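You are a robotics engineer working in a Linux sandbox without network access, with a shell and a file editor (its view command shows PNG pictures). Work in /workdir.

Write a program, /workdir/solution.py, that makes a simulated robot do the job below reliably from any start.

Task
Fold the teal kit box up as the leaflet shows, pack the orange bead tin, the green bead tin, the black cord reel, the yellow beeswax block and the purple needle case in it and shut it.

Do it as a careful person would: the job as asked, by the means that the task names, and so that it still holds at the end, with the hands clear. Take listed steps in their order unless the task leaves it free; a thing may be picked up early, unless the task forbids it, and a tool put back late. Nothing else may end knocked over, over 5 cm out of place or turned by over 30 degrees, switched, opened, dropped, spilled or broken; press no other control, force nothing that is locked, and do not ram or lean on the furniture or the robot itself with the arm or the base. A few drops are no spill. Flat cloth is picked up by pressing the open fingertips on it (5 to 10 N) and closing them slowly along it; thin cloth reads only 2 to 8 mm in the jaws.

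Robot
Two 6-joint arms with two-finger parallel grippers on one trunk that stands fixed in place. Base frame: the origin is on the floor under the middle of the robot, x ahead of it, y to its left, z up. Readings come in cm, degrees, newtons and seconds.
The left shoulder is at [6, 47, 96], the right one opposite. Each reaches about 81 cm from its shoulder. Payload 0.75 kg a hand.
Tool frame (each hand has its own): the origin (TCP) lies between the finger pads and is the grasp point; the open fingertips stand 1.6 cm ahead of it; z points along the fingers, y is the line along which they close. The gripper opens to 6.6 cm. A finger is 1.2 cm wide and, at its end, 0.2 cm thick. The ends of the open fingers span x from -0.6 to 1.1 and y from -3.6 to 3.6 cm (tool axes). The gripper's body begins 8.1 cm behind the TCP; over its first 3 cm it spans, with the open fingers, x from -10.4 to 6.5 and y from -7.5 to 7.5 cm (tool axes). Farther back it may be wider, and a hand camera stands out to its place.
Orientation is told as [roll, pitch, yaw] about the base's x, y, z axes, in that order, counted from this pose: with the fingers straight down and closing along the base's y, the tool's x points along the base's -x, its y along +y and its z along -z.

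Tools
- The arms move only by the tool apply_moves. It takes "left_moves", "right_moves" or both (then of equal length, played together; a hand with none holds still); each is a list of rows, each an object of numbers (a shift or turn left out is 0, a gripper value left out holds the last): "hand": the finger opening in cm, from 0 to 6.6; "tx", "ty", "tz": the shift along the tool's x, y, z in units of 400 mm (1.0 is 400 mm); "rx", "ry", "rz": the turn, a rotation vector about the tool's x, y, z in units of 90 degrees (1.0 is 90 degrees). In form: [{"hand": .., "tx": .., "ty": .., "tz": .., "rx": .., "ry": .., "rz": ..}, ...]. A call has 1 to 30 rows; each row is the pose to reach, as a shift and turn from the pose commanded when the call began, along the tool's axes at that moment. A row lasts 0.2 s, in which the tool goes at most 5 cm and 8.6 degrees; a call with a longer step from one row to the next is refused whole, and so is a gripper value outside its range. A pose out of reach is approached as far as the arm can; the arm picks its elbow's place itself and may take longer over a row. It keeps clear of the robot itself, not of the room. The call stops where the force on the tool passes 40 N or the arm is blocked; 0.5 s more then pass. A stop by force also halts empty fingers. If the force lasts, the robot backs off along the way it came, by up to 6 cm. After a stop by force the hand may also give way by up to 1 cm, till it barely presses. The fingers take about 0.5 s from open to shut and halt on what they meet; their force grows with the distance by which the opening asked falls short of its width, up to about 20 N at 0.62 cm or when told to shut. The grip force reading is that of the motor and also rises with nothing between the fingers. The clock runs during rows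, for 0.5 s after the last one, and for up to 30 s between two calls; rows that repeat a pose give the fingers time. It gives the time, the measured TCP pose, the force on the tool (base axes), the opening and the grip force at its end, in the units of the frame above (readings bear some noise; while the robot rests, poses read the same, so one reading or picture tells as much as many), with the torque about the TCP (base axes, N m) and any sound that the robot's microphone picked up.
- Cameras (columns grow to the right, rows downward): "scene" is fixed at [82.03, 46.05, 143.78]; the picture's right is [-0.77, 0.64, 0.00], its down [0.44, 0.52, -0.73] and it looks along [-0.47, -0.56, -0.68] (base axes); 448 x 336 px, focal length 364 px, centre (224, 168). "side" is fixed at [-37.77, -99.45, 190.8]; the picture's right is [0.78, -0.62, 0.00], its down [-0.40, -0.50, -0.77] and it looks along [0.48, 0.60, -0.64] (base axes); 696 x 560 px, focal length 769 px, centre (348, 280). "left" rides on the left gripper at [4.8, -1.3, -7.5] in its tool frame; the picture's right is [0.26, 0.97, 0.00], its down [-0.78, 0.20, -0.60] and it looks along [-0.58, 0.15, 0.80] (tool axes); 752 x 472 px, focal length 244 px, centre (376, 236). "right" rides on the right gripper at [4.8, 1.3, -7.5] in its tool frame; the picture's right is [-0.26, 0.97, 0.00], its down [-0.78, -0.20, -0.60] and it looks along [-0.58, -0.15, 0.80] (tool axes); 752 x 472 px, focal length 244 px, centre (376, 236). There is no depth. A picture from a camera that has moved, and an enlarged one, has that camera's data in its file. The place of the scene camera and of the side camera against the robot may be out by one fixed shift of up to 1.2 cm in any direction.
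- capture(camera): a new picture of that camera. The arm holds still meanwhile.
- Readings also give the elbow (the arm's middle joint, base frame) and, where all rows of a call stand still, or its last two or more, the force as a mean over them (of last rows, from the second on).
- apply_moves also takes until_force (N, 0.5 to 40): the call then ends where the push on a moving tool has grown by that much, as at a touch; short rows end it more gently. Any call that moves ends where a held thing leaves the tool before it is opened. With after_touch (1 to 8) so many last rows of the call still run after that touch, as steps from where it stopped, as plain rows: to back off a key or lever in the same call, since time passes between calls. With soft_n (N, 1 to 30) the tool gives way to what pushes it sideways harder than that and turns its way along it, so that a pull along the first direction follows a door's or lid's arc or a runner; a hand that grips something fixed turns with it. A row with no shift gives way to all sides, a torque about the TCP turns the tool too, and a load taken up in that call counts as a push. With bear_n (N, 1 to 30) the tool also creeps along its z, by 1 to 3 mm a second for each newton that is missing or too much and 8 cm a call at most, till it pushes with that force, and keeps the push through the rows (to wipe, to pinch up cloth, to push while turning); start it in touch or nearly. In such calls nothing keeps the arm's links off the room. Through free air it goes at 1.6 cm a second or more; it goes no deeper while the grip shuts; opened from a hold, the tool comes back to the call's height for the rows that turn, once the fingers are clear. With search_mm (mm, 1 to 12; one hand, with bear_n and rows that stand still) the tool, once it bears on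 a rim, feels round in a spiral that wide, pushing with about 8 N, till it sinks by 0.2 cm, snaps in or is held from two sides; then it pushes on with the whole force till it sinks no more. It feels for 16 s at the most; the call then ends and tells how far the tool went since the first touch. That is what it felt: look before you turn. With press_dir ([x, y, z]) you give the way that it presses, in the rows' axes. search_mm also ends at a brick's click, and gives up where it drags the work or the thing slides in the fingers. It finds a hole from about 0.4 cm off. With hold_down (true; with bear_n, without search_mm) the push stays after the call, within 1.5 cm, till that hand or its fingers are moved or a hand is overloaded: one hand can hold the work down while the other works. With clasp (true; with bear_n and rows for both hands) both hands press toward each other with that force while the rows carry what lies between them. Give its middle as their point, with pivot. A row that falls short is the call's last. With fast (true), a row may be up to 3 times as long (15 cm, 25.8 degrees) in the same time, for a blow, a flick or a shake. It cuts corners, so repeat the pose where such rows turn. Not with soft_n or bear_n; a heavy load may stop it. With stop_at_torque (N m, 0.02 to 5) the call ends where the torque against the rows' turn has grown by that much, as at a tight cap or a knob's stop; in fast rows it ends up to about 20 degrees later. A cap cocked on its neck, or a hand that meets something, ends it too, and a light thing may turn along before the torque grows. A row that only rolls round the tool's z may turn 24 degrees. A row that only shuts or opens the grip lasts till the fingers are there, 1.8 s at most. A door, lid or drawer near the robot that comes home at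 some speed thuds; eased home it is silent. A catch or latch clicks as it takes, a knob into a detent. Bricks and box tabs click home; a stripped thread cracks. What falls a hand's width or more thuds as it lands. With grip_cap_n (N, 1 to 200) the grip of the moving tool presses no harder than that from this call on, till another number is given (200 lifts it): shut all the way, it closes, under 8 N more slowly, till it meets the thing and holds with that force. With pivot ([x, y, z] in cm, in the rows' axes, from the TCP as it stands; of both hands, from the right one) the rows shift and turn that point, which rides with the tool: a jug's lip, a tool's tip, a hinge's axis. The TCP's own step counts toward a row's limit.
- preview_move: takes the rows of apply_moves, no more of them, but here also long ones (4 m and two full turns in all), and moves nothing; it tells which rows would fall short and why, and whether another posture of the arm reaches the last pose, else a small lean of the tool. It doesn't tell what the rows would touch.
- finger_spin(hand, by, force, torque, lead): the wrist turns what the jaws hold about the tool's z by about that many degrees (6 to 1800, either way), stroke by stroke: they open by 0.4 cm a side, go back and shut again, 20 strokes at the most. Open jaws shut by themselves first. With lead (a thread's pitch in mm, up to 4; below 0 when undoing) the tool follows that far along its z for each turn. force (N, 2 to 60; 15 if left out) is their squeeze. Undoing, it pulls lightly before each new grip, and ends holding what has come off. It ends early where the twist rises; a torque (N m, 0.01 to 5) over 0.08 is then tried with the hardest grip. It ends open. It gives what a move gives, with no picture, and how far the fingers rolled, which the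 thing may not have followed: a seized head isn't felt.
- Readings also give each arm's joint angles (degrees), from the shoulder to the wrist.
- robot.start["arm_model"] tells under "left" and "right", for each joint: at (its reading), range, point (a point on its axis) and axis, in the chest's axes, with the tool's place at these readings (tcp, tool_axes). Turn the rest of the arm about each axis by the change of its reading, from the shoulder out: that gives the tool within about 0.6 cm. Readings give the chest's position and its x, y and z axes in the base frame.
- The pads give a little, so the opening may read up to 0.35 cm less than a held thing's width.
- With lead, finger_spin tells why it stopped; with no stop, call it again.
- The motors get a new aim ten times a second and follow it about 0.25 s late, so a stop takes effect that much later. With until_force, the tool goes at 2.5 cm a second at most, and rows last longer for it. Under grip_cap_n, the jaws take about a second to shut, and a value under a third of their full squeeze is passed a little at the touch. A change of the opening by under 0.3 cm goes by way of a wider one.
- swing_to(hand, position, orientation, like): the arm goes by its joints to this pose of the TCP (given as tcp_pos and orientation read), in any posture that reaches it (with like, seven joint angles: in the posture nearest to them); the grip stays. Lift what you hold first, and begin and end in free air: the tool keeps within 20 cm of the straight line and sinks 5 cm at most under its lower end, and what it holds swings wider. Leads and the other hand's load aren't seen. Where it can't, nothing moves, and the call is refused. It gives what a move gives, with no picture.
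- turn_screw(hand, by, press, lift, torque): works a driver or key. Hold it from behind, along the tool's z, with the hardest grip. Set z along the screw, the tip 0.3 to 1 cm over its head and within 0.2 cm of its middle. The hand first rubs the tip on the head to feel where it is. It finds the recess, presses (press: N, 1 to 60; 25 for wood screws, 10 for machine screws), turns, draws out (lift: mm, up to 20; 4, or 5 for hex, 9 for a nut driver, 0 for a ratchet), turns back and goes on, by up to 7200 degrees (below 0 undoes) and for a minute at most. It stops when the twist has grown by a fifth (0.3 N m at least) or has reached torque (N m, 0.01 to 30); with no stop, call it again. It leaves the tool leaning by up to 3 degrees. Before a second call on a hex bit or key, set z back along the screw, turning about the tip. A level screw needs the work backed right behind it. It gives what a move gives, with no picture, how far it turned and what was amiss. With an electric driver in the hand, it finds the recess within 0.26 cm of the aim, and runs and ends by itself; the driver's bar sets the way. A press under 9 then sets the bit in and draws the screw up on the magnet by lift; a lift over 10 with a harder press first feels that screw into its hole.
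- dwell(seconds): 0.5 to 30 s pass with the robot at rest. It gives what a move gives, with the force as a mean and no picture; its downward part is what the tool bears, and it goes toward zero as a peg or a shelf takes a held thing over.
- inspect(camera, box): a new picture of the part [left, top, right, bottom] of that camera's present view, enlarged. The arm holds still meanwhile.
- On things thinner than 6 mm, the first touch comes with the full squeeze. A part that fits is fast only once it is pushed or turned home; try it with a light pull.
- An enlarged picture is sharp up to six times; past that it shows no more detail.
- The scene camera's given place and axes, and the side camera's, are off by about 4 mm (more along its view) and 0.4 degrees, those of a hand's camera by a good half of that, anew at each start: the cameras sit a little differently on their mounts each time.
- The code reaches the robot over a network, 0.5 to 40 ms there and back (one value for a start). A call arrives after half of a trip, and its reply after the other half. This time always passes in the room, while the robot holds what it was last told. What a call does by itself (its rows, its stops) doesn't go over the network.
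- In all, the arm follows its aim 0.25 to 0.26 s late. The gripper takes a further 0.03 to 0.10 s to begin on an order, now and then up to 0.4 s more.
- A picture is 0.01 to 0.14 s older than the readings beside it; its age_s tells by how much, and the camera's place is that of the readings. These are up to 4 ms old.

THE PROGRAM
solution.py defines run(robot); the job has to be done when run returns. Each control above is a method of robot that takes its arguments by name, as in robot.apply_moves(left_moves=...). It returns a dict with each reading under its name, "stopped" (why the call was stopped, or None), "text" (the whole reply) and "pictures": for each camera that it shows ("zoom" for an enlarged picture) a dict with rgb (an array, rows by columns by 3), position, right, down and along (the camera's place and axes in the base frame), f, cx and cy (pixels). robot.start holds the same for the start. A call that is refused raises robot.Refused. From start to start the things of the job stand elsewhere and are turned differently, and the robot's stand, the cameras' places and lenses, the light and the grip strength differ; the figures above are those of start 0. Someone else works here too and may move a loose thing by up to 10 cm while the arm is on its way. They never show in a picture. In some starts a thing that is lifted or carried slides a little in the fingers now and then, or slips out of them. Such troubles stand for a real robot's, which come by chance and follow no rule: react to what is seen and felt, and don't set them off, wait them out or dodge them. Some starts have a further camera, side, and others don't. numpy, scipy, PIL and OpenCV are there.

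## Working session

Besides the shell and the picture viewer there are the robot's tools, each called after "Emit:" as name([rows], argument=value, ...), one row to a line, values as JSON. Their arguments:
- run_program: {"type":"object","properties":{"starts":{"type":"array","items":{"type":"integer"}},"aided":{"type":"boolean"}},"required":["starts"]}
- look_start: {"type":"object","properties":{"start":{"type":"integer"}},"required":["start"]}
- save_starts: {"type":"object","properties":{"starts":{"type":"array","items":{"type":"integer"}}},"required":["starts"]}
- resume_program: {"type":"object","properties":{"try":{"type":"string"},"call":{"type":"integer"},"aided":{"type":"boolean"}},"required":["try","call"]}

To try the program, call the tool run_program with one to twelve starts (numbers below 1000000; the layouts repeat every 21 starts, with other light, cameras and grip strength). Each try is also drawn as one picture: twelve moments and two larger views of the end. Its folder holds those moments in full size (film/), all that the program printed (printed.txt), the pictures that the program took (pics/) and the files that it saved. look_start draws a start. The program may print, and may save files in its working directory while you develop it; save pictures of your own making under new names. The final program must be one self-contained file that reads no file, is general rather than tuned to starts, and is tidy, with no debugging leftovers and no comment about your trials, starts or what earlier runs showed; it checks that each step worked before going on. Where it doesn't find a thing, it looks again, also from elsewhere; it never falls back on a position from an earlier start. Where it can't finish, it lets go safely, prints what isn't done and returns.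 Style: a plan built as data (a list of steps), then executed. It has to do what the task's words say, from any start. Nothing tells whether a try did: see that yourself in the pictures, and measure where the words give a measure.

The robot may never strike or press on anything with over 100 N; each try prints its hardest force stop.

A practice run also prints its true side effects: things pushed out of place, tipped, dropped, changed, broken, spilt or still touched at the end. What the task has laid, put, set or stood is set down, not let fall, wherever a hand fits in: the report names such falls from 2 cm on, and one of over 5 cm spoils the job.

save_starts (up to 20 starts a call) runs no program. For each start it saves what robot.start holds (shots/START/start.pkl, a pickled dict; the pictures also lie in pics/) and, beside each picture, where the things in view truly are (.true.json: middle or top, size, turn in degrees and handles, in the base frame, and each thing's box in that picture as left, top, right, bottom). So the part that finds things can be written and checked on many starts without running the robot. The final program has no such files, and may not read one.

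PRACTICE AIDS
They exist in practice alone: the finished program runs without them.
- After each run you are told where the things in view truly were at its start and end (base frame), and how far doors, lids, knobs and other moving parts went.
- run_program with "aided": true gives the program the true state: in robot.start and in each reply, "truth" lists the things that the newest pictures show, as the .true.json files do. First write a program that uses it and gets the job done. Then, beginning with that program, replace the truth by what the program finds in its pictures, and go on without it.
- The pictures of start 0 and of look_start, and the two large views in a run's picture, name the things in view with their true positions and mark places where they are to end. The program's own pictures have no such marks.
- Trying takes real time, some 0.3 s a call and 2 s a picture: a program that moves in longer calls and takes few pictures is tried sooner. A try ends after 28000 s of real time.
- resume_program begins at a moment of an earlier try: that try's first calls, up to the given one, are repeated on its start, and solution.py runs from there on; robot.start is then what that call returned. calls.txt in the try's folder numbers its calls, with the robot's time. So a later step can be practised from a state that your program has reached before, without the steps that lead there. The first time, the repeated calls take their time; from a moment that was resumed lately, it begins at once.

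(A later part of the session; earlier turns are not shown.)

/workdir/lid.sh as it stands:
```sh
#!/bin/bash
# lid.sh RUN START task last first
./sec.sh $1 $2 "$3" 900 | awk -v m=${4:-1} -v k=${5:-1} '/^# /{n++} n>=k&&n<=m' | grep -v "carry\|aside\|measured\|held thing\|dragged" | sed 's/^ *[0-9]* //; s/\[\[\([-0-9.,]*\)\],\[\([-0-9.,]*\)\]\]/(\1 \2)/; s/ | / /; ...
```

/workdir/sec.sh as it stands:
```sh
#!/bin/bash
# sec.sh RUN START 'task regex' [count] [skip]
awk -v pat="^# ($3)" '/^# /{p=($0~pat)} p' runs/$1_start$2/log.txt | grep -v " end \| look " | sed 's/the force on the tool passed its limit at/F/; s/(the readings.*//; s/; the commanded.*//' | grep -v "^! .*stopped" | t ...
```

```bash
cd /workdir && ./lid.sh 092 9 'lid' 3 | cut -c1-150; for s in 4 23 26; do ./lid.sh 092 $s 'lid' 1 | grep "over\|bend\|lead\|^=" | cut -c1-110; done; awk '/^# lid/{n++} n>=1' runs/092_start9/log.txt | grep " look " | cut -c1-130
```

```text
# lid call 726 t=1312
route [34.0,16.0,0.0] 2.5 8.6 1 w6.6 g0 F-0/1 BW39 LID0 FL53 @36.0,4.2,-39
hold [-0.1,0.0,-0.2] 19.0 w3.5 g0 F19/-4 BW39 LID0 FL53 @34.2,16.2,0
over (-5.0,18.0 -0.3,13.4) w6.6 g0 F3/19 BW39 LID6 FL53 @34.1,16.2,0
bend (-2.8,17.1 -0.3,14.1) w3.9 g0 F-4/20 BW39 LID6 FL69 @34.1,16.2,0
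bend (-3.2,16.8 -0.3,14.1) w3.9 g0 F-4/19 BW39 LID7 FL76 @34.1,16.2,0
bend (-3.3,16.2 -0.3,14.0) w3.6 g1 F-2/20 BW39 LID7 FL87 @34.1,16.2,0
bend (-3.3,15.8 -0.4,14.0) w3.3 g0 F2/19 BW39 LID7 FL95 @34.1,16.2,1
bend (-3.0,15.3 -0.4,13.8) w3.0 g1 F2/19 BW39 LID7 FL107 @34.1,16.2,1
bend (-2.5,14.9 -0.1,13.5) w2.7 g2 F4/18 BW39 LID8 FL120 @34.1,16.2,1
lead 126 (-7.3,11.5 -5.1,11.6) w2.2 g4 F2/19 BW39 LID34 FL132 @34.1,16.2,1
lead 144 (-9.5,8.9 -6.8,9.8) w2.7 g2 F2/18 BW39 LID52 FL126 @34.1,16.2,1
lead 158 (-10.3,6.7 -8.4,7.9) w2.1 g4 F3/-4 BW39 LID66 FL135 @34.1,16.0,0
lead 168 (-10.7,4.7 -8.7,6.6) w2.7 g2 F4/-3 BW39 LID76 FL120 @34.1,16.2,-1
home (-11.7,4.8 -9.0,5.6) w2.8 g0 F-4/-3 BW39 LID86 FL92 @34.2,16.1,0
home (-12.7,5.0 -9.0,5.2) w3.6 g0 F-2/-4 BW39 LID87 FL92 @34.2,16.1,0
home (-12.8,5.2 -9.2,4.5) w3.6 g0 F-1/-3 BW39 LID90 FL90 @34.2,16.1,0
pressed (-12.6,4.7 -9.0,4.0) w3.6 g0 F6/-3 BW39 LID95 FL85 @34.1,16.1,0
= est BW88 LID105 FL31 LS90 LF90 LB103 LW99 RS90 RF90 RB103 RW100 @34.0,16.0,-1
= tru BW88 LID95 FL84 LS90 LF90 LB91 LW99 RS90 RF90 RB91 RW99 @34.1,16.2,0
# lid call 783 t=1404
home (-12.5,4.6 -8.8,4.7) w3.6 g0 F-1/2 BW88 LID95 FL84 @34.1,16.2,0
home (-12.7,4.8 -9.1,4.0) w3.6 g0 F-4/1 BW88 LID94 FL86 @34.1,16.2,0
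pressed (-12.7,4.7 -9.1,3.9) w3.6 g0 F11/1 BW88 LID95 FL85 @34.1,16.2,0
= est BW88 LID85 FL103 LS90 LF90 LB103 LW100 RS90 RF90 RB103 RW100 @34.0,16.0,-1
= tru BW88 LID96 FL84 LS90 LF90 LB92 LW99 RS90 RF90 RB91 RW99 @34.1,16.2,0
# lid call 798 t=1430
home (-12.4,4.6 -8.7,4.8) w3.6 g0 F-0/1 BW88 LID96 FL84 @34.1,16.2,0
home (-12.7,4.7 -9.0,4.0) w3.6 g0 F-3/0 BW88 LID94 FL86 @34.1,16.2,0
pressed (-12.6,4.7 -9.0,4.0) w3.6 g0 F11/1 BW88 LID94 FL86 @34.1,16.2,0
= est BW88 LID92 FL60 LS90 LF90 LB103 LW100 RS90 RF90 RB103 RW100 @34.0,16.0,-1
= tru BW88 LID95 FL85 LS90 LF90 LB92 LW99 RS90 RF90 RB92 RW99 @34.1,16.2,0
over (-4.6,18.2 0.0,13.6) w6.5 g0 F-3/21 BW38 LID5 FL54 @35.2,12.9,-11 t1
bend (-2.6,16.9 -0.0,13.9) w4.0 g0 F-5/20 BW38 LID6 FL74 @35.1,12.6,-12
bend (-2.9,16.6 -0.0,14.0) w4.0 g0 F-4/19 BW38 LID7 FL80 @35.1,12.6,-12
bend (-3.2,16.1 -0.1,13.9) w3.7 g0 F-3/19 BW38 LID8 FL89 @35.1,12.6,-12
bend (-3.0,15.5 -0.1,13.8) w3.3 g1 F-1/19 BW38 LID8 FL101 @35.1,12.6,-12
bend (-2.7,15.3 -0.2,13.9) w2.8 g2 F1/19 BW38 LID8 FL108 @35.1,12.6,-12
bend (-2.1,15.2 -0.1,13.9) w2.3 g1 F7/20 BW38 LID8 FL117 @35.1,12.6,-12
lead 126 (-7.6,11.8 -5.2,11.9) w2.4 g2 F4/20 BW38 LID32 FL129 @35.1,12.6,-12
lead 144 (-9.4,9.0 -7.1,9.8) w2.4 g2 F3/19 BW38 LID55 FL130 @35.1,12.6,-12
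lead 158 (-10.3,6.5 -8.3,7.9) w2.4 g2 F-2/0 BW38 LID68 FL129 @35.0,12.6,-13
lead 168 (-10.7,5.1 -8.9,6.8) w2.4 g3 F4/-0 BW38 LID78 FL118 @35.2,12.8,-11
= est BW88 LID91 FL63 LS90 LF90 LB102 LW99 RS90 RF90 RB102 RW98 @35.5,13.3,-12
= tru BW88 LID95 FL84 LS90 LF90 LB91 LW99 RS90 RF90 RB92 RW97 @35.1,13.1,-12
over (-4.9,18.1 -0.1,13.5) w6.6 g0 F4/19 BW40 LID6 FL53 @32.7,16.4,-8
bend (-2.8,17.1 -0.2,14.0) w4.0 g0 F-6/19 BW40 LID6 FL69 @32.6,16.5,-8
bend (-3.1,16.8 -0.2,14.1) w4.0 g0 F-4/19 BW40 LID6 FL78 @32.7,16.5,-8
bend (-3.4,16.2 -0.4,14.0) w3.7 g1 F-3/18 BW40 LID8 FL88 @32.7,16.5,-8
bend (-3.2,15.7 -0.3,13.9) w3.3 g1 F-1/18 BW40 LID8 FL100 @32.7,16.5,-8
bend (-3.0,15.5 -0.4,14.0) w3.0 g0 F3/19 BW40 LID8 FL106 @32.7,16.5,-8
bend (-2.1,14.8 -0.0,13.6) w2.3 g4 F3/19 BW40 LID7 FL129 @32.7,16.5,-8
lead 126 (-7.2,11.6 -4.7,11.7) w2.4 g3 F0/18 BW40 LID34 FL134 @32.6,16.5,-7
lead 144 (-9.4,8.9 -7.1,9.8) w2.4 g4 F1/17 BW40 LID53 FL128 @32.6,16.5,-7
lead 158 (-10.6,6.6 -8.6,8.0) w2.4 g2 F4/-3 BW40 LID66 FL127 @32.6,16.2,-7
lead 168 (-10.8,4.7 -9.0,6.4) w2.4 g2 F4/-2 BW40 LID77 FL127 @32.6,16.2,-7
= est BW88 LID90 FL67 LS90 LF90 LB102 LW99 RS90 RF90 RB103 RW96 @34.0,15.4,-9
= tru BW88 LID95 FL84 LS90 LF90 LB93 LW100 RS90 RF90 RB92 RW97 @32.5,16.2,-8
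over (-5.0,18.3 -0.3,13.7) w6.5 g0 F4/21 BW39 LID6 FL54 @33.8,16.0,0
bend (-2.9,17.0 -0.2,13.9) w4.0 g0 F-6/22 BW39 LID6 FL70 @33.8,16.1,0
bend (-3.2,16.8 -0.2,14.1) w4.0 g0 F-3/19 BW39 LID7 FL75 @33.8,16.1,0
bend (-3.2,16.2 -0.2,14.0) w3.7 g0 F-3/20 BW39 LID7 FL87 @33.8,16.1,0
bend (-3.1,15.8 -0.2,14.0) w3.3 g0 F2/20 BW39 LID8 FL96 @33.8,16.1,0
bend (-3.0,15.3 -0.4,13.8) w2.9 g1 F3/19 BW39 LID8 FL108 @33.8,16.1,0
bend (-2.4,14.9 -0.3,13.6) w2.4 g2 F4/19 BW39 LID8 FL124 @33.8,16.1,0
lead 126 (-7.6,11.8 -5.1,11.9) w2.4 g3 F4/19 BW39 LID34 FL129 @33.8,16.1,0
lead 144 (-9.4,8.9 -7.1,9.8) w2.4 g3 F2/18 BW39 LID56 FL128 @33.8,16.1,0
lead 158 (-10.4,6.4 -8.3,7.8) w2.4 g4 F2/-4 BW39 LID68 FL127 @33.6,16.2,0
lead 168 (-10.6,4.6 -8.8,6.3) w2.4 g4 F3/-3 BW39 LID78 FL126 @33.6,16.2,0
= est BW88 LID99 FL86 LS90 LF90 LB102 LW95 RS90 RF90 RB102 RW101 @33.3,15.9,2
= tru BW87 LID96 FL84 LS90 LF90 LB90 LW96 RS90 RF90 RB90 RW99 @33.6,15.6,2
  735 look 0 0.90 [] w6.60 g0 F2/1 | BW39 LID0 FL53 @34.2,16.2,0 t0
  781 look 0 0.87 [1.07,1.81,2.36] w6.60 g0 F-2/2 | BW88 LID95 FL84 @34.1,16.2,0 t0
  783 look 1 0.87 [0.52,1.75,4.51] w6.60 g0 F0/3 | BW88 LID95 FL84 @34.1,16.2,0 t0
  796 look 0 0.91 [0.89,1.07,1.08] w6.60 g0 F-1/1 | BW88 LID96 FL84 @34.1,16.2,0 t0
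  798 look 1 0.87 [0.48,0.38,15.74] w6.60 g0 F1/1 | BW88 LID96 FL84 @34.1,16.2,0 t0
  811 look 0 0.93 [0.87,1.05,1.09] w6.60 g0 F-1/-0 | BW88 LID95 FL85 @34.1,16.2,0 t0
  813 look 1 0.93 [0.5,1.12,1.73] w6.60 g0 F0/0 | BW88 LID95 FL85 @34.1,16.2,0 t0
```

```bash
cd /workdir && wc src/*.py && cat src/e_job.py
```

```text
   349   1711  14560 src/a_core.py
   341   2195  18083 src/b_box.py
   261   1710  13440 src/c_room.py
   661   3843  33105 src/d_tasks.py
   568   3669  32345 src/e_job.py
  2180  13128 111533 total


# ---------------------------------------------------------------- where the box can stand

GRID = np.mgrid[28:59:2, -2:47:2, -180:180:10]
PLACES = GRID.reshape(3, -1).T.astype(float)
PARKS = {'left': Way(np.array([28.0, 48, 108]), FINGERS_DOWN, ZERO),
         'right': Way(np.array([30.0, -46, 108]), FINGERS_DOWN, ZERO)}


def grid_links():
    """Pairs of neighbouring places, and how far the card shifts and turns between them."""
    cells, links = np.indices(GRID.shape[1:]).reshape(3, -1).T, []
    for step in np.mgrid[-1:2, -1:2, -1:2].reshape(3, -1).T[14:]:
        ends = cells + step
        ends[:, 2] %= GRID.shape[3]
        keep = np.flatnonzero(np.all((ends >= 0) & (ends < GRID.shape[1:]), 1))
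        links.append((keep, np.ravel_multi_index(ends[keep].T, GRID.shape[1:]), np.tile(step * [2, 2, 2.5], (len(keep), 1))))
    return [np.concatenate(part) for part in zip(*links)]


LINKS = grid_links()


BALANCE, SLUGGISHNESS = np.array([0, 4.5]), 170
WORKPLACE = np.array([38.0, 12.0])
LEANS = (0, -12, 12, -24, 24, -35, 35)


def handles(box):
    """Ways to take hold of the box at the origin: pinching a raised side, or pressing on the flat card."""
    pinches, spots = [], [BALANCE]
    for side, sign in (('left', -1), ('right', 1)):
        if box[side + ' side'] > 45:
            spot = along_card((2.8, box[side + ' side']), face=0)
            pinches += [Way(on_table(((8.65 + spot[0]) * sign, 1), spot[1]), aim_tool(-UP, X * flip), grip=0) for flip in (1, -1)]
        elif box[side + ' side'] < 8:
            spots += [(10.7 * sign, -8.6), (10.7 * sign, 8.4)]
    return pinches + [Way(on_table(spot, CARD), aim_tool(-UP, Y * flip), grip=0.8)
                      for spot in spots for flip in (1, -1) if len(pinches) < 4]


def trailing(hold):
    """The links that flat card follows when it is dragged by one spot, and so trails behind it."""
    first, _, step = LINKS
    spot, spin = hold.point[:2], np.radians(step[:, 2] * 4)
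    lever = spot - BALANCE
    arm = (lever @ [1, 1j]) * np.exp(1j * (np.radians(PLACES[first, 2]) + spin / 2))
    swing = np.imag(np.conj(arm) * (step[:, :2] @ [1, 1j])) + spin * (lever @ spot)
    return abs(swing / (lever @ lever + SLUGGISHNESS) - spin) < 0.035


# ---------------------------------------------------------------- the job

class Job:
    """What is known about the box, the things and the room, and the moves that all tasks share."""

    def __init__(self, robot):
        self.robot, self.room = robot, Room()
        self.left, self.right = self.arms = Arm(robot, 'left'), Arm(robot, 'right')
        self.left.other, self.right.other = self.right, self.left
        self.box, self.things, self.views, self.maps = None, {}, [], {}
        self.parked, self.stuck, self.astray = set(), set(), set()
        self.active = self.left

    def note(self, *values):
        pass

    # ------------------------------------------------------------ getting about

    def travel(self, arm, way, alone=True):
        """Goes by the joints to a waypoint in free air, over the lowest arch that clears everything."""
        other = arm.other
        if alone and other.side not in self.parked:
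            self.travel(other, PARKS[other.side], alone=False)
            self.parked.add(other.side)
        self.parked.discard(arm.side)
        self.active = arm
        first, last, routes = arm.joints, inverse(arm.side, way.tcp, way.rot)[0], []
        for before, after in ((0, 0), (0, 7), (7, 0), (7, 7), (0, 16), (16, 0), (16, 16), (28, 28)):
            corners = [first, first - np.radians(before) * np.eye(6)[1], last - np.radians(after) * np.eye(6)[1], last]
            poses = [forward(arm.side, q)[:2] for q in densify(corners, 0.16)]
            room = self.room.clearance(arm.side, *map(np.array, zip(*poses)), self.box)
            spare = min(0, room.min() - min(2, room[0], room[-1]) + 0.3)
            routes.append((spare, [corners[i] for i, lift in ((1, before), (2, after)) if lift]))
            if spare == 0:
                break
        for q in max(routes, key=lambda route: route[0])[1]:
            arm.swing(Way(*forward(arm.side, q)[:2], ZERO))
        arm.swing(way._replace(grip=None, force=ZERO))

    def let_go(self):
        """Opens both hands where they are and draws them back clear of the box."""
        top = self.box.points(EDGES)[:, 2].max() - TABLE if self.box else 0
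        for arm in self.arms[::-1]:
            for _ in range(2 * (arm.side not in self.parked)):
                try:
                    arm.rise(arm.way.point[2] - TABLE + 1.2)
                    arm.move(arm.way.shifted(-5 * arm.way.rot[:, 2]))
                    arm.rise(max(12, top + 4))
                    break
                except Trouble:
                    continue

    # ------------------------------------------------------------ looking

    def shoot(self, arm, points=None):
        if arm.width < WIDE - 0.2:
            arm.move(arm.way.opened(WIDE), hold=1)
        if points is None:
            return View(self.robot.capture(camera=arm.side)['pictures'][arm.side], arm)
        return View(self.robot.inspect(camera=arm.side, box=zoom_box(arm, points))['pictures']['zoom'], arm)

    def visit(self, lookouts, score):
        """Goes to the best lookout that the arm finds a way to."""
        for _ in range(4):
            best = score.argmax()
            try:
                self.travel(lookouts.arm, lookouts.way(best))
                return best
            except Trouble:
                score = score - 9 * (norm(lookouts.joints - lookouts.joints[best], axis=1) < 0.5)
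        raise Trouble(f'the {lookouts.arm.side} hand gets to no place to look from')

    def scan(self, arm, area, views, count):
        """Adds pictures until each point of an area has been seen twice from nearby, or for `count` times."""
        spots = area[np.linspace(0, len(area) - 1, 9).astype(int)]
        lookouts = Lookouts(arm, self.room, self.box, spots, (32, 42), (0, 22))
        sees = lookouts.sees(area) & (norm(area - lookouts.eyes[:, None], axis=2) < 48)
        for _ in range(count):
            seen = sum((np.isfinite(view.colours(area[None])[0, :, 0]) & (norm(area - view.eye, axis=1) < 48)
                        for view in views), np.zeros(len(area)))
            gain = sees @ np.clip(2 - seen, 0, 2) ** 2 / len(area)
            if gain.max() < 0.04:
                break
            self.visit(lookouts, gain - 0.02 * lookouts.effort)
            views.append(self.shoot(arm))

    @staticmethod
    def match_blank(guesses, view):
        """The best fit of the flat blank to one picture whose camera may be well off."""
        fits = []
        for guess in guesses:
            box = refine(guess, [view], guess.state, FLAT_DOUBT, (2.5, 1.6, 0.8, 0.4, 0.2, 0.15), wobble=LOOSE_CAMERA)[0]
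            found, due = agreement(box, [view])
            fits.append((found.sum() - 0.4 * due.sum(), found.sum() / max(due.sum(), 60), box, view.match(box, 0.15)))
            view.wobble = np.zeros(6)
            view.pose_camera()
        return max(fits, key=lambda fit: fit[0])[1:]

    def find_blank(self):
        """Finds the flat blank, from high above the table."""
        area = grid_points((22, -10), (11, 15), 4, 0).reshape(-1, 3)
        lookouts = Lookouts(self.left, self.room, None, [on_table((43, y)) for y in (6, 16, 26)], (48,), (0, 15, 25))
        score = lookouts.sees(area).mean(1) - 0.1 * lookouts.effort
        for _ in range(5):
            used = self.visit(lookouts, score)
            view, scene = self.shoot(self.left), View(self.robot.capture(camera='scene')['pictures']['scene'])
            guesses = search(Box([42, 18] + [0] * (STATE - 2)), [view, scene], 20)
            share, box, match = self.match_blank([fine for guess in guesses for fine in search(guess, [view], 4, 0)], view)
            if share > 0.65:
                return box, match
            score -= 0.5 * (norm(lookouts.joints - lookouts.joints[used], axis=1) < 1)
        raise Trouble("the flat box isn't to be seen")

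    def calibrate(self):
        """Learns the arms' zero errors and the cameras' seats from varied pictures of the blank."""
        self.box, first = self.find_blank()
        matches, points = [first], self.box.points(EDGES[::12])
        spots = [self.box.at(x, y) for x, y in ((0, 5), (-9, -6), (9, -6), (-8, 17), (8, 17))]
        for arm, distances, slants in ((self.left, (22, 30), (0, 20, 35)), (self.right, (24, 32, 42), (0, 20, 35, 50))):
            lookouts = Lookouts(arm, self.room, self.box, spots, distances, slants)
            worth = lookouts.sees(points).mean(1) / norm(lookouts.eyes - points.mean(0), axis=1)
            novelty, chosen = np.full(len(worth), 2.0), []
            for _ in range(7):
                chosen.append((worth * novelty).argmax())
                novelty = np.minimum(novelty, norm((lookouts.joints - lookouts.joints[chosen[-1]]) * [2, 2, 2, 1.3, 1.6, 0.6], axis=1))
            for i in sorted(chosen, key=lambda i: -lookouts.joints[i, 5] * np.sign(arm.joints[5])):
                self.visit(lookouts, -norm(lookouts.joints - lookouts.joints[i], axis=1))
                view = self.shoot(arm)
                share, _, match = self.match_blank(search(self.box, [view], 8, 10), view)
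                matches += [match] * int(share > 0.6)
            if sum(match.view.arm is arm for match in matches) < 3:
                raise Trouble(f"the {arm.side} hand's camera doesn't make out the box")
        for scale in (3, 1, 0.3, 0.08):
            self.box = adjust(self.box, matches, self.box.state, FLAT_DOUBT, scale, arms=self.arms)[0]
        for arm in self.arms:
            arm.take_stock()
        self.views = [match.view for match in matches]

    def survey(self):
        """Calibrates, maps the table and finds the five things."""
        self.calibrate()
        self.scan(self.right, grid_points((25, -26), (11, 11), 4, 0).reshape(-1, 3), self.views, 4)
        self.scan(self.left, grid_points((28, 18), (12, 10), 4, 0).reshape(-1, 3), self.views, 2)
        self.room.chart(self.views, self.box)
        self.spot(THINGS, self.views)
        for thing in THINGS:
            if thing not in self.things:
                self.seek(thing)
        self.room.rightmost = min(place[1] for place in self.things.values())

    def spot(self, things, views, slack=0):
        """Tells which of these things show in the pictures, and notes where if they are more than `slack` off."""
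        top = TopView(views, MAP_POINTS + UP * 1.9, self.room.bare(self.box))
        allowed = (self.room.to_clutter > 1.5) & (MAP_POINTS[..., 0] > 20) & (MAP_POINTS[..., 1] > -32)
        spots = {thing: spot for thing in things if (spot := spot_thing(thing, top, allowed)) is not None}
        for thing, spot in spots.items():
            if norm(spot - self.things.get(thing, ZERO)[:2]) > slack:
                like = top.like(thing) * (norm(top.points[..., :2] - spot, axis=2) < thing.radius + 0.3)
                offsets = (top.points[..., :2] - spot) @ [1, 1j]
                self.things[thing] = np.array([*spot, np.degrees(np.angle(np.sum(like * offsets ** 2))) / 2])
        return list(spots)

    def seek(self, thing):
        """Looks for a thing round where it was last seen, then all over the table."""
        middles = [self.things[thing][:2]] * (thing in self.things) + [(42, -10), (42, 12), (42, 32), (38, 52)]
        for middle in middles:
            views = []
            area = grid_points(np.subtract(middle, 16), (9, 9), 4, 0).reshape(-1, 3)
            self.scan(self.left if middle[1] > 5 else self.right, area[(area[:, 0] > 22) & (area[:, 0] < 66)], views, 3)
            if views and self.spot([thing], views):
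                return
        raise Trouble(f"the {thing.name} isn't to be found")

    def look(self, expected=None, looks=1):
        """Fits the model to new pictures; the creases that were worked on may be far from what is expected."""
        expected = expected or {}
        prior = self.box.folded(expected)
        for _ in range(3):
            if self.look_near(prior, list(expected), looks):
                return
            views = [self.views[-1], View(self.robot.capture(camera='scene')['pictures']['scene'])]
            guesses = [fine for guess in search(prior, views, 24, count=4) for fine in search(guess, views[:1], 4, 10, 1)]
            fits = [fit_box(guess, views[:1], self.doubt(guess, list(expected)))[0] for guess in guesses]
            prior = prior.moved(max(fits, key=lambda fit: merit(fit, views[:1])).place)
        raise Trouble("the box can't be made out")

    @staticmethod
    def doubt(box, worked, bent=3):
        """How far each part of the state may be off."""
        doubt = {name: bent if box[name] > 20 else 3 if abs(box[name]) > 0.5 or bent > 3 else 0.05 for name in NAMES[1:]}
        doubt.update({name: (40, 9)[name == 'inner wall'] for name in worked})
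        if box['front wall'] > UPRIGHT:
            doubt.update({name: 1 for name in LOCKED if name != 'front wall' or name not in worked})
        return np.array([3, 3, 10, *doubt.values()], float)

    def look_near(self, prior, worked, looks):
        """Takes pictures of where the box should be until the model fits them; False if it never does."""
        moved = CARRIED[EDGE_PANEL][:, [NAMES.index(name) for name in worked]].any(1)
        outline, focus = prior.points(EDGES[::10]), prior.points(EDGES[moved | ~moved.any()][::4])
        lookouts = Lookouts(self.left, self.room, prior, [outline.mean(0), (outline.mean(0) + focus.mean(0)) / 2], (30, 37), (0, 17, 32))
        score = (lookouts.sees(outline).mean(1) + lookouts.sees(focus).mean(1) - 0.07 * lookouts.effort
                 - 0.006 * norm(lookouts.eyes - focus.mean(0), axis=1) - 0.5 * lookouts.sights[:, 2])
        self.views = []
        for count in range(4):
            used = self.visit(lookouts, score)
            score -= 0.6 * (lookouts.sights @ lookouts.sights[used] > cos(26))
            self.views = self.views[-2:] + [self.shoot(self.left, outline if count < 2 else None)]
            fits = [fit_box(prior, self.views, self.doubt(prior, worked))]
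            if fits[0][2] < 0.8:
                fits += [fit_box(guess, self.views, self.doubt(prior, worked, (3, 9)[count > 1]))
                         for start in [prior] + [self.box] * (count > 0) for guess in search(start, self.views, 12, 30, 1)]
            box, spread, share = max(fits, key=lambda fit: merit(fit[0], self.views))
            self.note('look', count, share, spread[[SLOT[name] for name in worked]])
            sharp = all(spread[SLOT[name]] < 1.2 + 2 * count for name in worked if name in SEEN_WELL)
            if share > 0.8 - 0.07 * count and sharp and count + 1 >= looks:
< truncated lines 275-320 >
...g(self.workspace(task), here)[0] < 40)

    def choose_route(self, tasks):
        """The cheapest way to a place that suits the next tasks: its first hold and stretch, and all its places."""
        box, count = self.box, len(PLACES)
        gap = self.room.gap_at(box, PLACES)
        toll = 1 + 25 * np.clip(1.5 - gap, 0, 9) + 1.5 * self.crowding(box.moved(ZERO).points(FACES), PLACES)
        holds, links, starts = [(arm, hold) for arm in self.arms for hold in handles(box)], [], []
        here = norm(wrap(PLACES - box.place) * [1, 1, 0.25], axis=1)
        for k, (arm, hold) in enumerate(holds):
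            held = self.room.leeway_at(arm.side, [hold, hold.shifted(UP * 6)], np.vstack([PLACES, box.place])) > 0.6
            usable = held[LINKS[0]] & held[LINKS[1]] & (trailing(hold) if hold.grip else True)
            first, last, step = (part[usable] for part in LINKS)
            length = norm(step * [1, 1, 2 if hold.grip else 1], axis=1) * (1 + (arm is self.right))
            links.append((first + k * count, last + k * count, length * (toll[first] + toll[last]) / 4))
            cells = np.flatnonzero(held[:-1])
            links.append((cells + k * count, cells + len(holds) * count, np.full(len(cells), 22.0)))
            if held[-1] and here[cells].min() < 4:
                starts.append(k * count + cells[here[cells].argmin()])
        if not starts:
            raise Trouble('the box is out of reach')
        first, last, cost = (np.concatenate(part) for part in zip(*links))
        graph = sparse.csr_matrix((cost, (first, last)), shape=(count * (len(holds) + 1),) * 2)
        costs, sources, _ = csgraph.dijkstra(graph, False, starts, return_predecessors=True, min_only=True)
        worth, still = np.zeros(count), np.ones(count, bool)
        for i, task in enumerate(tasks[:7]):
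            if task not in self.maps:
                self.maps[task] = np.minimum(self.fitness(task, box, PLACES).max(0), self.room.gap_at(box, PLACES) + 0.5)
            still &= self.maps[task] > (1.2 if i else 0.8)
            worth += still * (22 + 3 * np.minimum(self.maps[task], 3)) * bool(task.course(box, 1))
            box = box.folded(task.outcome)
        worth += (14 * np.minimum(self.maps[tasks[0]], 3) - 1e4 * (self.maps[tasks[0]] <= 0.8) - 3 * toll
                  - 18 * self.crowding(self.workspace(tasks[0]), PLACES))
        totals = costs - np.tile(worth, len(holds) + 1)
        nodes = [totals.argmin()]
        if totals[nodes[0]] > 5e3:
            raise Trouble(f'there is no room to work on the {tasks[0].name}')
        while sources[nodes[0]] >= 0:
            nodes.insert(0, sources[nodes[0]])
        self.note('route', PLACES[nodes[-1] % count], self.maps[tasks[0]][nodes[-1] % count], costs[nodes[-1]], len({node // count for node in nodes}))
        holds_used, cells = np.divmod(nodes, count)
        return *holds[holds_used[0]], PLACES[cells[np.cumprod(holds_used == holds_used[0]) > 0]], PLACES[cells]

    def slide(self, arm, hold, places):
        """Slides the box through places."""
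        first = hold.placed(self.box.place)
        path = [hold.placed(place) for place in places[min(1, len(places) - 1):]]
        self.travel(arm, first.shifted(UP * 7))
        if hold.grip:
            arm.settle(first.shifted(UP * 1.2), within=0.3, tries=1)
            arm.move(first, step=0.5)
            arm.bear(first, press=7, hold=3)
            arm.bear(*path, press=7, hold=3)
            self.note('dragged', hold.point[:2], places[-1], path[-1].point - arm.where().point)
            arm.bear(path[-1].shifted((path[-1].point - arm.where().point) * [1, 1, 0]), press=7, hold=3)
            arm.way = arm.where()
        else:
            arm.move(first.shifted(UP * 4).opened(4.5), first.opened(4.5), hold=1)
            arm.move(first, hold=2)
            if arm.width < 0.08:
                return arm.rise(9)
            arm.move(*[way.shifted(UP * 0.15) for way in [first] + path], angle=7)
            arm.move(path[-1], hold=1)
            arm.move(path[-1].opened(4.5), hold=1)
        arm.rise(9)
        self.update(self.box.moved(places[-1]))

    def clear_away(self, task, places):
        """Puts aside what is in the way of the box at these places and of the task at the last; tells if anything was."""
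        card, workspace = self.box.moved(ZERO).points(FACES), self.workspace(task)
        uses = [(card, place) for place in places[2:]] + [(workspace, places[-1])]
        blocking = {thing: None for points, place in uses for thing, gap in self.gaps(points, place[None]).items() if gap < 0.9}
        taken = np.concatenate([points @ turn(UP * place[2]).T + place * [1, 1, 0] for points, place in [(card, self.box.place)] + uses])
        for thing in blocking:
            if thing in self.stuck:
                raise Trouble(f"the {thing.name} is in the box's way")
            spots = self.free_spots(thing, taken)
            spots[:, 3] += 0.5 * abs(norm(spots[:, :2] - WORKPLACE, axis=1) - task.ASIDE)
            self.note('aside', thing.name, len(spots))
            if not self.transfer(thing, spots, 0):
                self.stuck.add(thing)
        return bool(blocking)

    def make_ready(self, tasks):
        """Brings the box to a place where the first task can be done, and tells how to do it there."""
        task, self.stuck = tasks[0], set()
        for _ in range(14):
            if not self.ready(task):
                arm, hold, stretch, route = self.choose_route(tasks)
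                if not self.clear_away(task, route):
                    self.slide(arm, hold, stretch)
                    self.stuck = set()
            elif not self.clear_away(task, self.box.place[None]):
                return task.choices[self.fitness(task, self.box, self.box.place[None]).argmax()]
            self.look()
        raise Trouble(f"the box doesn't get to a place for the {task.name}")

    # ------------------------------------------------------------ moving the things

    def free_spots(self, thing, taken):
        """Places on the table for a thing, as rows of x, y, direction and cost."""
        spots = grid_points((29, self.room.rightmost), (13, int((66 - self.room.rightmost) / 2.5)), 2.5, 0).reshape(-1, 3)
        others = np.array([on_table(place) for other, place in self.things.items() if other is not thing])
        room = np.minimum.reduce([distance_to(spots, taken) - 1, distance_to(spots, others) - 1.5,
                                  lookup(self.room.to_clutter, spots) - 1]) - thing.radius
        return np.array([(x, y, angle, -min(spare, 4)) for (x, y, _), spare in zip(spots, room) if spare > 1.5
                         for angle in range(0, 360, 45)]).reshape(-1, 4)

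    def onward(self, thing, spots, slots):
        """For each spot, the leeway with which a hand could take a thing on from there to one of its slots."""
        best = np.full(len(spots), -9.0)
        for arm in self.arms:
            for closing, lean in ((closing, lean) for closing in (90, 270) for lean in LEANS):
                ways = [thing.grasp(closing, lean).shifted(UP * height) for height in (0, 7)]
                at_slot = self.room.leeway_at(arm.side, ways, slots).max()
                best = np.maximum(best, np.minimum(at_slot, self.room.leeway_at(arm.side, ways, spots)))
        return best.reshape(-1, 8).max(1).repeat(8) if thing.round else best

    def grasps(self, thing, arm):
        """Ways to grasp the thing where it lies, for the thing at the origin, each with its cost."""
        place, card, options = self.things[thing], KDTree(np.vstack([self.box.points(EDGES), self.box.points(FACES)])), []
        others = [(spot[:2], other.radius * 0.9) for other, spot in self.things.items() if other is not thing]
        for closing in range(0, 360, 15 if thing.round else 90):
            for lean in LEANS:
                way = thing.grasp(closing, lean)
                spare = self.room.leeway_at(arm.side, [way, way.shifted(UP * 7)], place[None])[0]
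                if spare > 0.4:
                    fingers = way.placed(place).tcp + finger_backs(way.grip) @ way.placed(place).rot.T
                    room = min(card.query(fingers)[0].min() - 0.5, *[norm(fingers[:4, :2] - at, axis=1).min() - radius for at, radius in others])
                    lengthwise = closing % 180 == 0 and not thing.round
                    options.append((abs(lean) / 8 + 4 * lengthwise - min(spare, 2.5) - 4 * min(room, 1.2), closing, way))
        return options

    def low_path(self, thing, first, last):
        """Waypoints on which a held thing just clears the table, the other things and the card."""
        others = [(*place[:2], TABLE + 2.5, other.radius) for other, place in self.things.items() if other is not thing]
        obstacles = np.vstack([np.pad(self.box.points(EDGES), ((0, 0), (0, 1))), others])
        path = [first] + between(first, last, 2, 6)
        gaps = norm(np.array([way.point for way in path])[:, None, :2] - obstacles[:, :2], axis=2) - obstacles[:, 3]
        heights = obstacles[:, 2] - TABLE + 0.75 - 1.2 * np.maximum(0, gaps - thing.radius - 1.2)
        return [way.shifted(UP * max(1.3, height)).opened(0) for way, height in zip(path, heights.max(1))]

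    def choose_transfer(self, thing, targets, floor):
        """The arm, the grasp and the target for the cheapest way of moving a thing to one of the targets."""
        options, passable, place = [], [], self.things[thing]
        for arm in self.arms:
            grasps = sorted(self.grasps(thing, arm), key=lambda option: option[0])
            for cost, closing, way in grasps[:None if floor else 12]:
                places = targets[:, :3] - UP * (closing + 90) * thing.round
                spare = self.room.leeway_at(arm.side, [way, way.shifted(UP * 6)], places)
                costs = cost + targets[:, 3] - np.minimum(spare, 2.5) + abs(wrap(places[:, 2] - place[2])) / 120
                if thing.round or closing % 180 or not floor:
                    options += [(costs[i] + (arm is self.right), arm, way, places[i]) for i in np.argsort(costs) if spare[i] > 0.4][:6]
        for cost, arm, way, target in sorted(options, key=lambda option: option[0])[:150]:
            path = self.low_path(thing, way.placed(place), way.placed(target))
            height = max(each.point[2] for each in path) - way.point[2]
            room = self.room.clearance(arm.side, np.array([w.tcp for w in path]), np.array([w.rot for w in path]), self.box, 0)
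            if room.min() > -0.1 and height < 7.5:
                passable.append((cost + height, arm, way, target))
                if len(passable) > 11:
                    break
        return min(passable, key=lambda option: option[0])[1:] if passable else None

    def transfer(self, thing, targets, floor):
        """Moves a thing to the best of some targets; False if no hand can get it to any of them."""
        for count in range(5):
            choice = self.choose_transfer(thing, targets, floor) if len(targets) else None
            if not choice:
                return False
            arm, way, target = choice
            before = self.things[thing]
            self.travel(arm, way.placed(before).shifted(UP * 7))
            view = self.shoot(arm)
            seen = measure_thing(thing, view, before[:2], self.room.bare(self.box))
            self.note('measured', arm.side, before, seen, target)
            if seen is None:
                in_view = self.spot([thing], [view])
                if not in_view:
                    self.seek(thing)
                if not (in_view and count):
                    continue
                seen = self.things[thing]
            seen[2] = before[2] + wrap(seen[2] - before[2], 90) * (not thing.round)
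            self.things[thing] = seen
            if norm(seen[:2] - before[:2]) < 1.5 and abs(seen[2] - before[2]) < 20:
                break
        else:
            raise Trouble(f"the {thing.name} can't be made out")
        self.astray.add(thing)
        self.carry(arm, thing, way.placed(self.things[thing]), way.placed(target), floor)
        self.astray.remove(thing)
        self.things[thing] = target.copy()
        return True

    def carry(self, arm, thing, pick, put, floor):
        """Picks a thing up, carries it low and sets it down on a floor."""
        path, put = self.low_path(thing, pick, put), put.shifted(UP * floor)
        arm.settle(pick.shifted(UP * 2.6), within=0.15)
        arm.move(pick, step=1, hold=1)
        arm.move(pick.opened(0), hold=3, grip_cap_n=12)
        width = arm.width
        for ways in ([], path[:1], path[1:]):
            if ways:
                arm.move(*ways, step=3.3)
            self.note('carry', arm.width, max([0] + [way.point[2] - pick.point[2] for way in ways]))
            if not thing.width - 0.6 < arm.width < thing.length + 0.3:
                raise Trouble(f"the {thing.name} isn't in the hand")
        arm.settle(path[-1], within=0.15)
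        arm.move(put.opened(0), step=1, hold=2)
        arm.move(put.opened(width + 0.9), hold=2, grip_cap_n=200)
        arm.move(put.shifted(UP * 6).opened(None))
        arm.rise(10)

    # ------------------------------------------------------------ carrying out the plan

    def attempt(self, tasks):
        """One go at the first of the tasks, and a look at what came of it."""
        task = tasks[0]
        try:
            choice = self.make_ready(tasks)
            expected = task.attempt(self, choice) or {}
        except Trouble as trouble:
            print(f'{task.name}: {trouble}')
            self.let_go()
            expected = {}
        self.look({name: expected.get(name, self.box[name]) for name in task.outcome}, task.looks)
        while self.astray:
            self.seek(self.astray.pop())
        task.review(self)

    def carry_out(self, tasks, later):
        """Works on a step's tasks, the handiest first, until all are done."""
        tried = dict.fromkeys(tasks, 0)
        while pending := [task for task in tasks if not task.done(self)]:
            pending.sort(key=lambda task: (tried[task] // task.patience, not tried[task] % task.patience, not self.ready(task)))
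            if tried[pending[0]] == pending[0].tries:
                raise Trouble(f"the {pending[0].name} doesn't stay as it should")
            tried[pending[0]] += 1
            self.attempt(pending + later)


FLAT_DOUBT = np.array([20, 20, 30] + [0.01] * (STATE - 3))
LOOSE_CAMERA = np.array([2, 2, 2, 0.06, 0.06, 0.06])
SEEN_WELL = [name for name in NAMES if name not in ('wall top', 'inner wall', 'flap')]


def run(robot):
    job, plan = Job(robot), make_plan()
    try:
        job.survey()
        while plan:
            job.carry_out(plan[0][1], [task for _, tasks in plan[1:] for task in tasks])
            plan.pop(0)
    except Trouble as trouble:
        print(f'Stopped, because {trouble}. Not done: ' + '; '.join(text for text, _ in plan) + '.')
        job.let_go()
```

```bash
cd /workdir && sed -n 272,322p src/e_job.py
```

```text
    def update(self, box):
        """Takes a new state of the box; what is packed goes along with it."""
        for thing in filter(self.inside, self.things):
            self.things[thing][:2] = box.at(*(on_table(self.things[thing]) - self.box.origin) @ self.box.axes)[:2]
        self.box = box

    # ------------------------------------------------------------ moving the box

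    def loose_things(self):
        return [thing for thing in self.things if not self.inside(thing)]

    def inside(self, thing):
        x, y, _ = (on_table(self.things[thing]) - self.box.origin) @ self.box.axes
        return abs(x) < 7.3 and -4.4 < y < 4.8 and self.box['front wall'] > UPRIGHT

    def gaps(self, points, places):
        """How far each loose thing is from the low ones of these points, at each place of the box."""
        points, axes = points[points[:, 2] < TABLE + 3], turn(places[:, 2:] * UP)
        return {thing: distance_to(np.einsum('ni,nij->nj', on_table(self.things[thing]) - places * [1, 1, 0], axes), points)
                - thing.radius for thing in self.loose_things()}

    def crowding(self, points, places):
        """What it costs that these points come near the loose things, at each place of the box."""
        return sum((np.clip(4 - gap, 0, 3) / 3 + (gap < 1.5) * (1 + 40 * (thing in self.stuck))
                    for thing, gap in self.gaps(points, places).items()), np.zeros(len(places)))

    def fitness(self, task, box, places):
        """The leeway that a task has at each place of the box, for each of its choices."""
        box = box.moved(ZERO)
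        return np.array([np.min([self.room.leeway_at(side, ways, places) for side, ways in task.course(box, choice).items()]
                                + [np.full(len(places), 9.0)], 0) for choice in task.choices])

    def workspace(self, task):
        """The card, the hands' low parts in a task and what else it needs free, for the box at the origin."""
        box = self.box.moved(ZERO)
        hands = [way.tcp + WHOLE_HAND @ way.rot.T for ways in task.course(box, task.choices[0]).values() for way in ways]
        return np.concatenate([box.points(FACES), task.KEEP_FREE, *[hand[hand[:, 2] < TABLE + 3] for hand in hands]])

    def ready(self, task):
        here = self.box.place[None]
        return (self.fitness(task, self.box, here).max() > 0.3 and self.room.gap_at(self.box, here)[0] > -1.5
                and self.crowding(self.workspace(task), here)[0] < 40)

    def choose_route(self, tasks):
        """The cheapest way to a place that suits the next tasks: its first hold and stretch, and all its places."""
        box, count = self.box, len(PLACES)
        gap = self.room.gap_at(box, PLACES)
        toll = 1 + 25 * np.clip(1.5 - gap, 0, 9) + 1.5 * self.crowding(box.moved(ZERO).points(FACES), PLACES)
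        holds, links, starts = [(arm, hold) for arm in self.arms for hold in handles(box)], [], []
        here = norm(wrap(PLACES - box.place) * [1, 1, 0.25], axis=1)
        for k, (arm, hold) in enumerate(holds):
```

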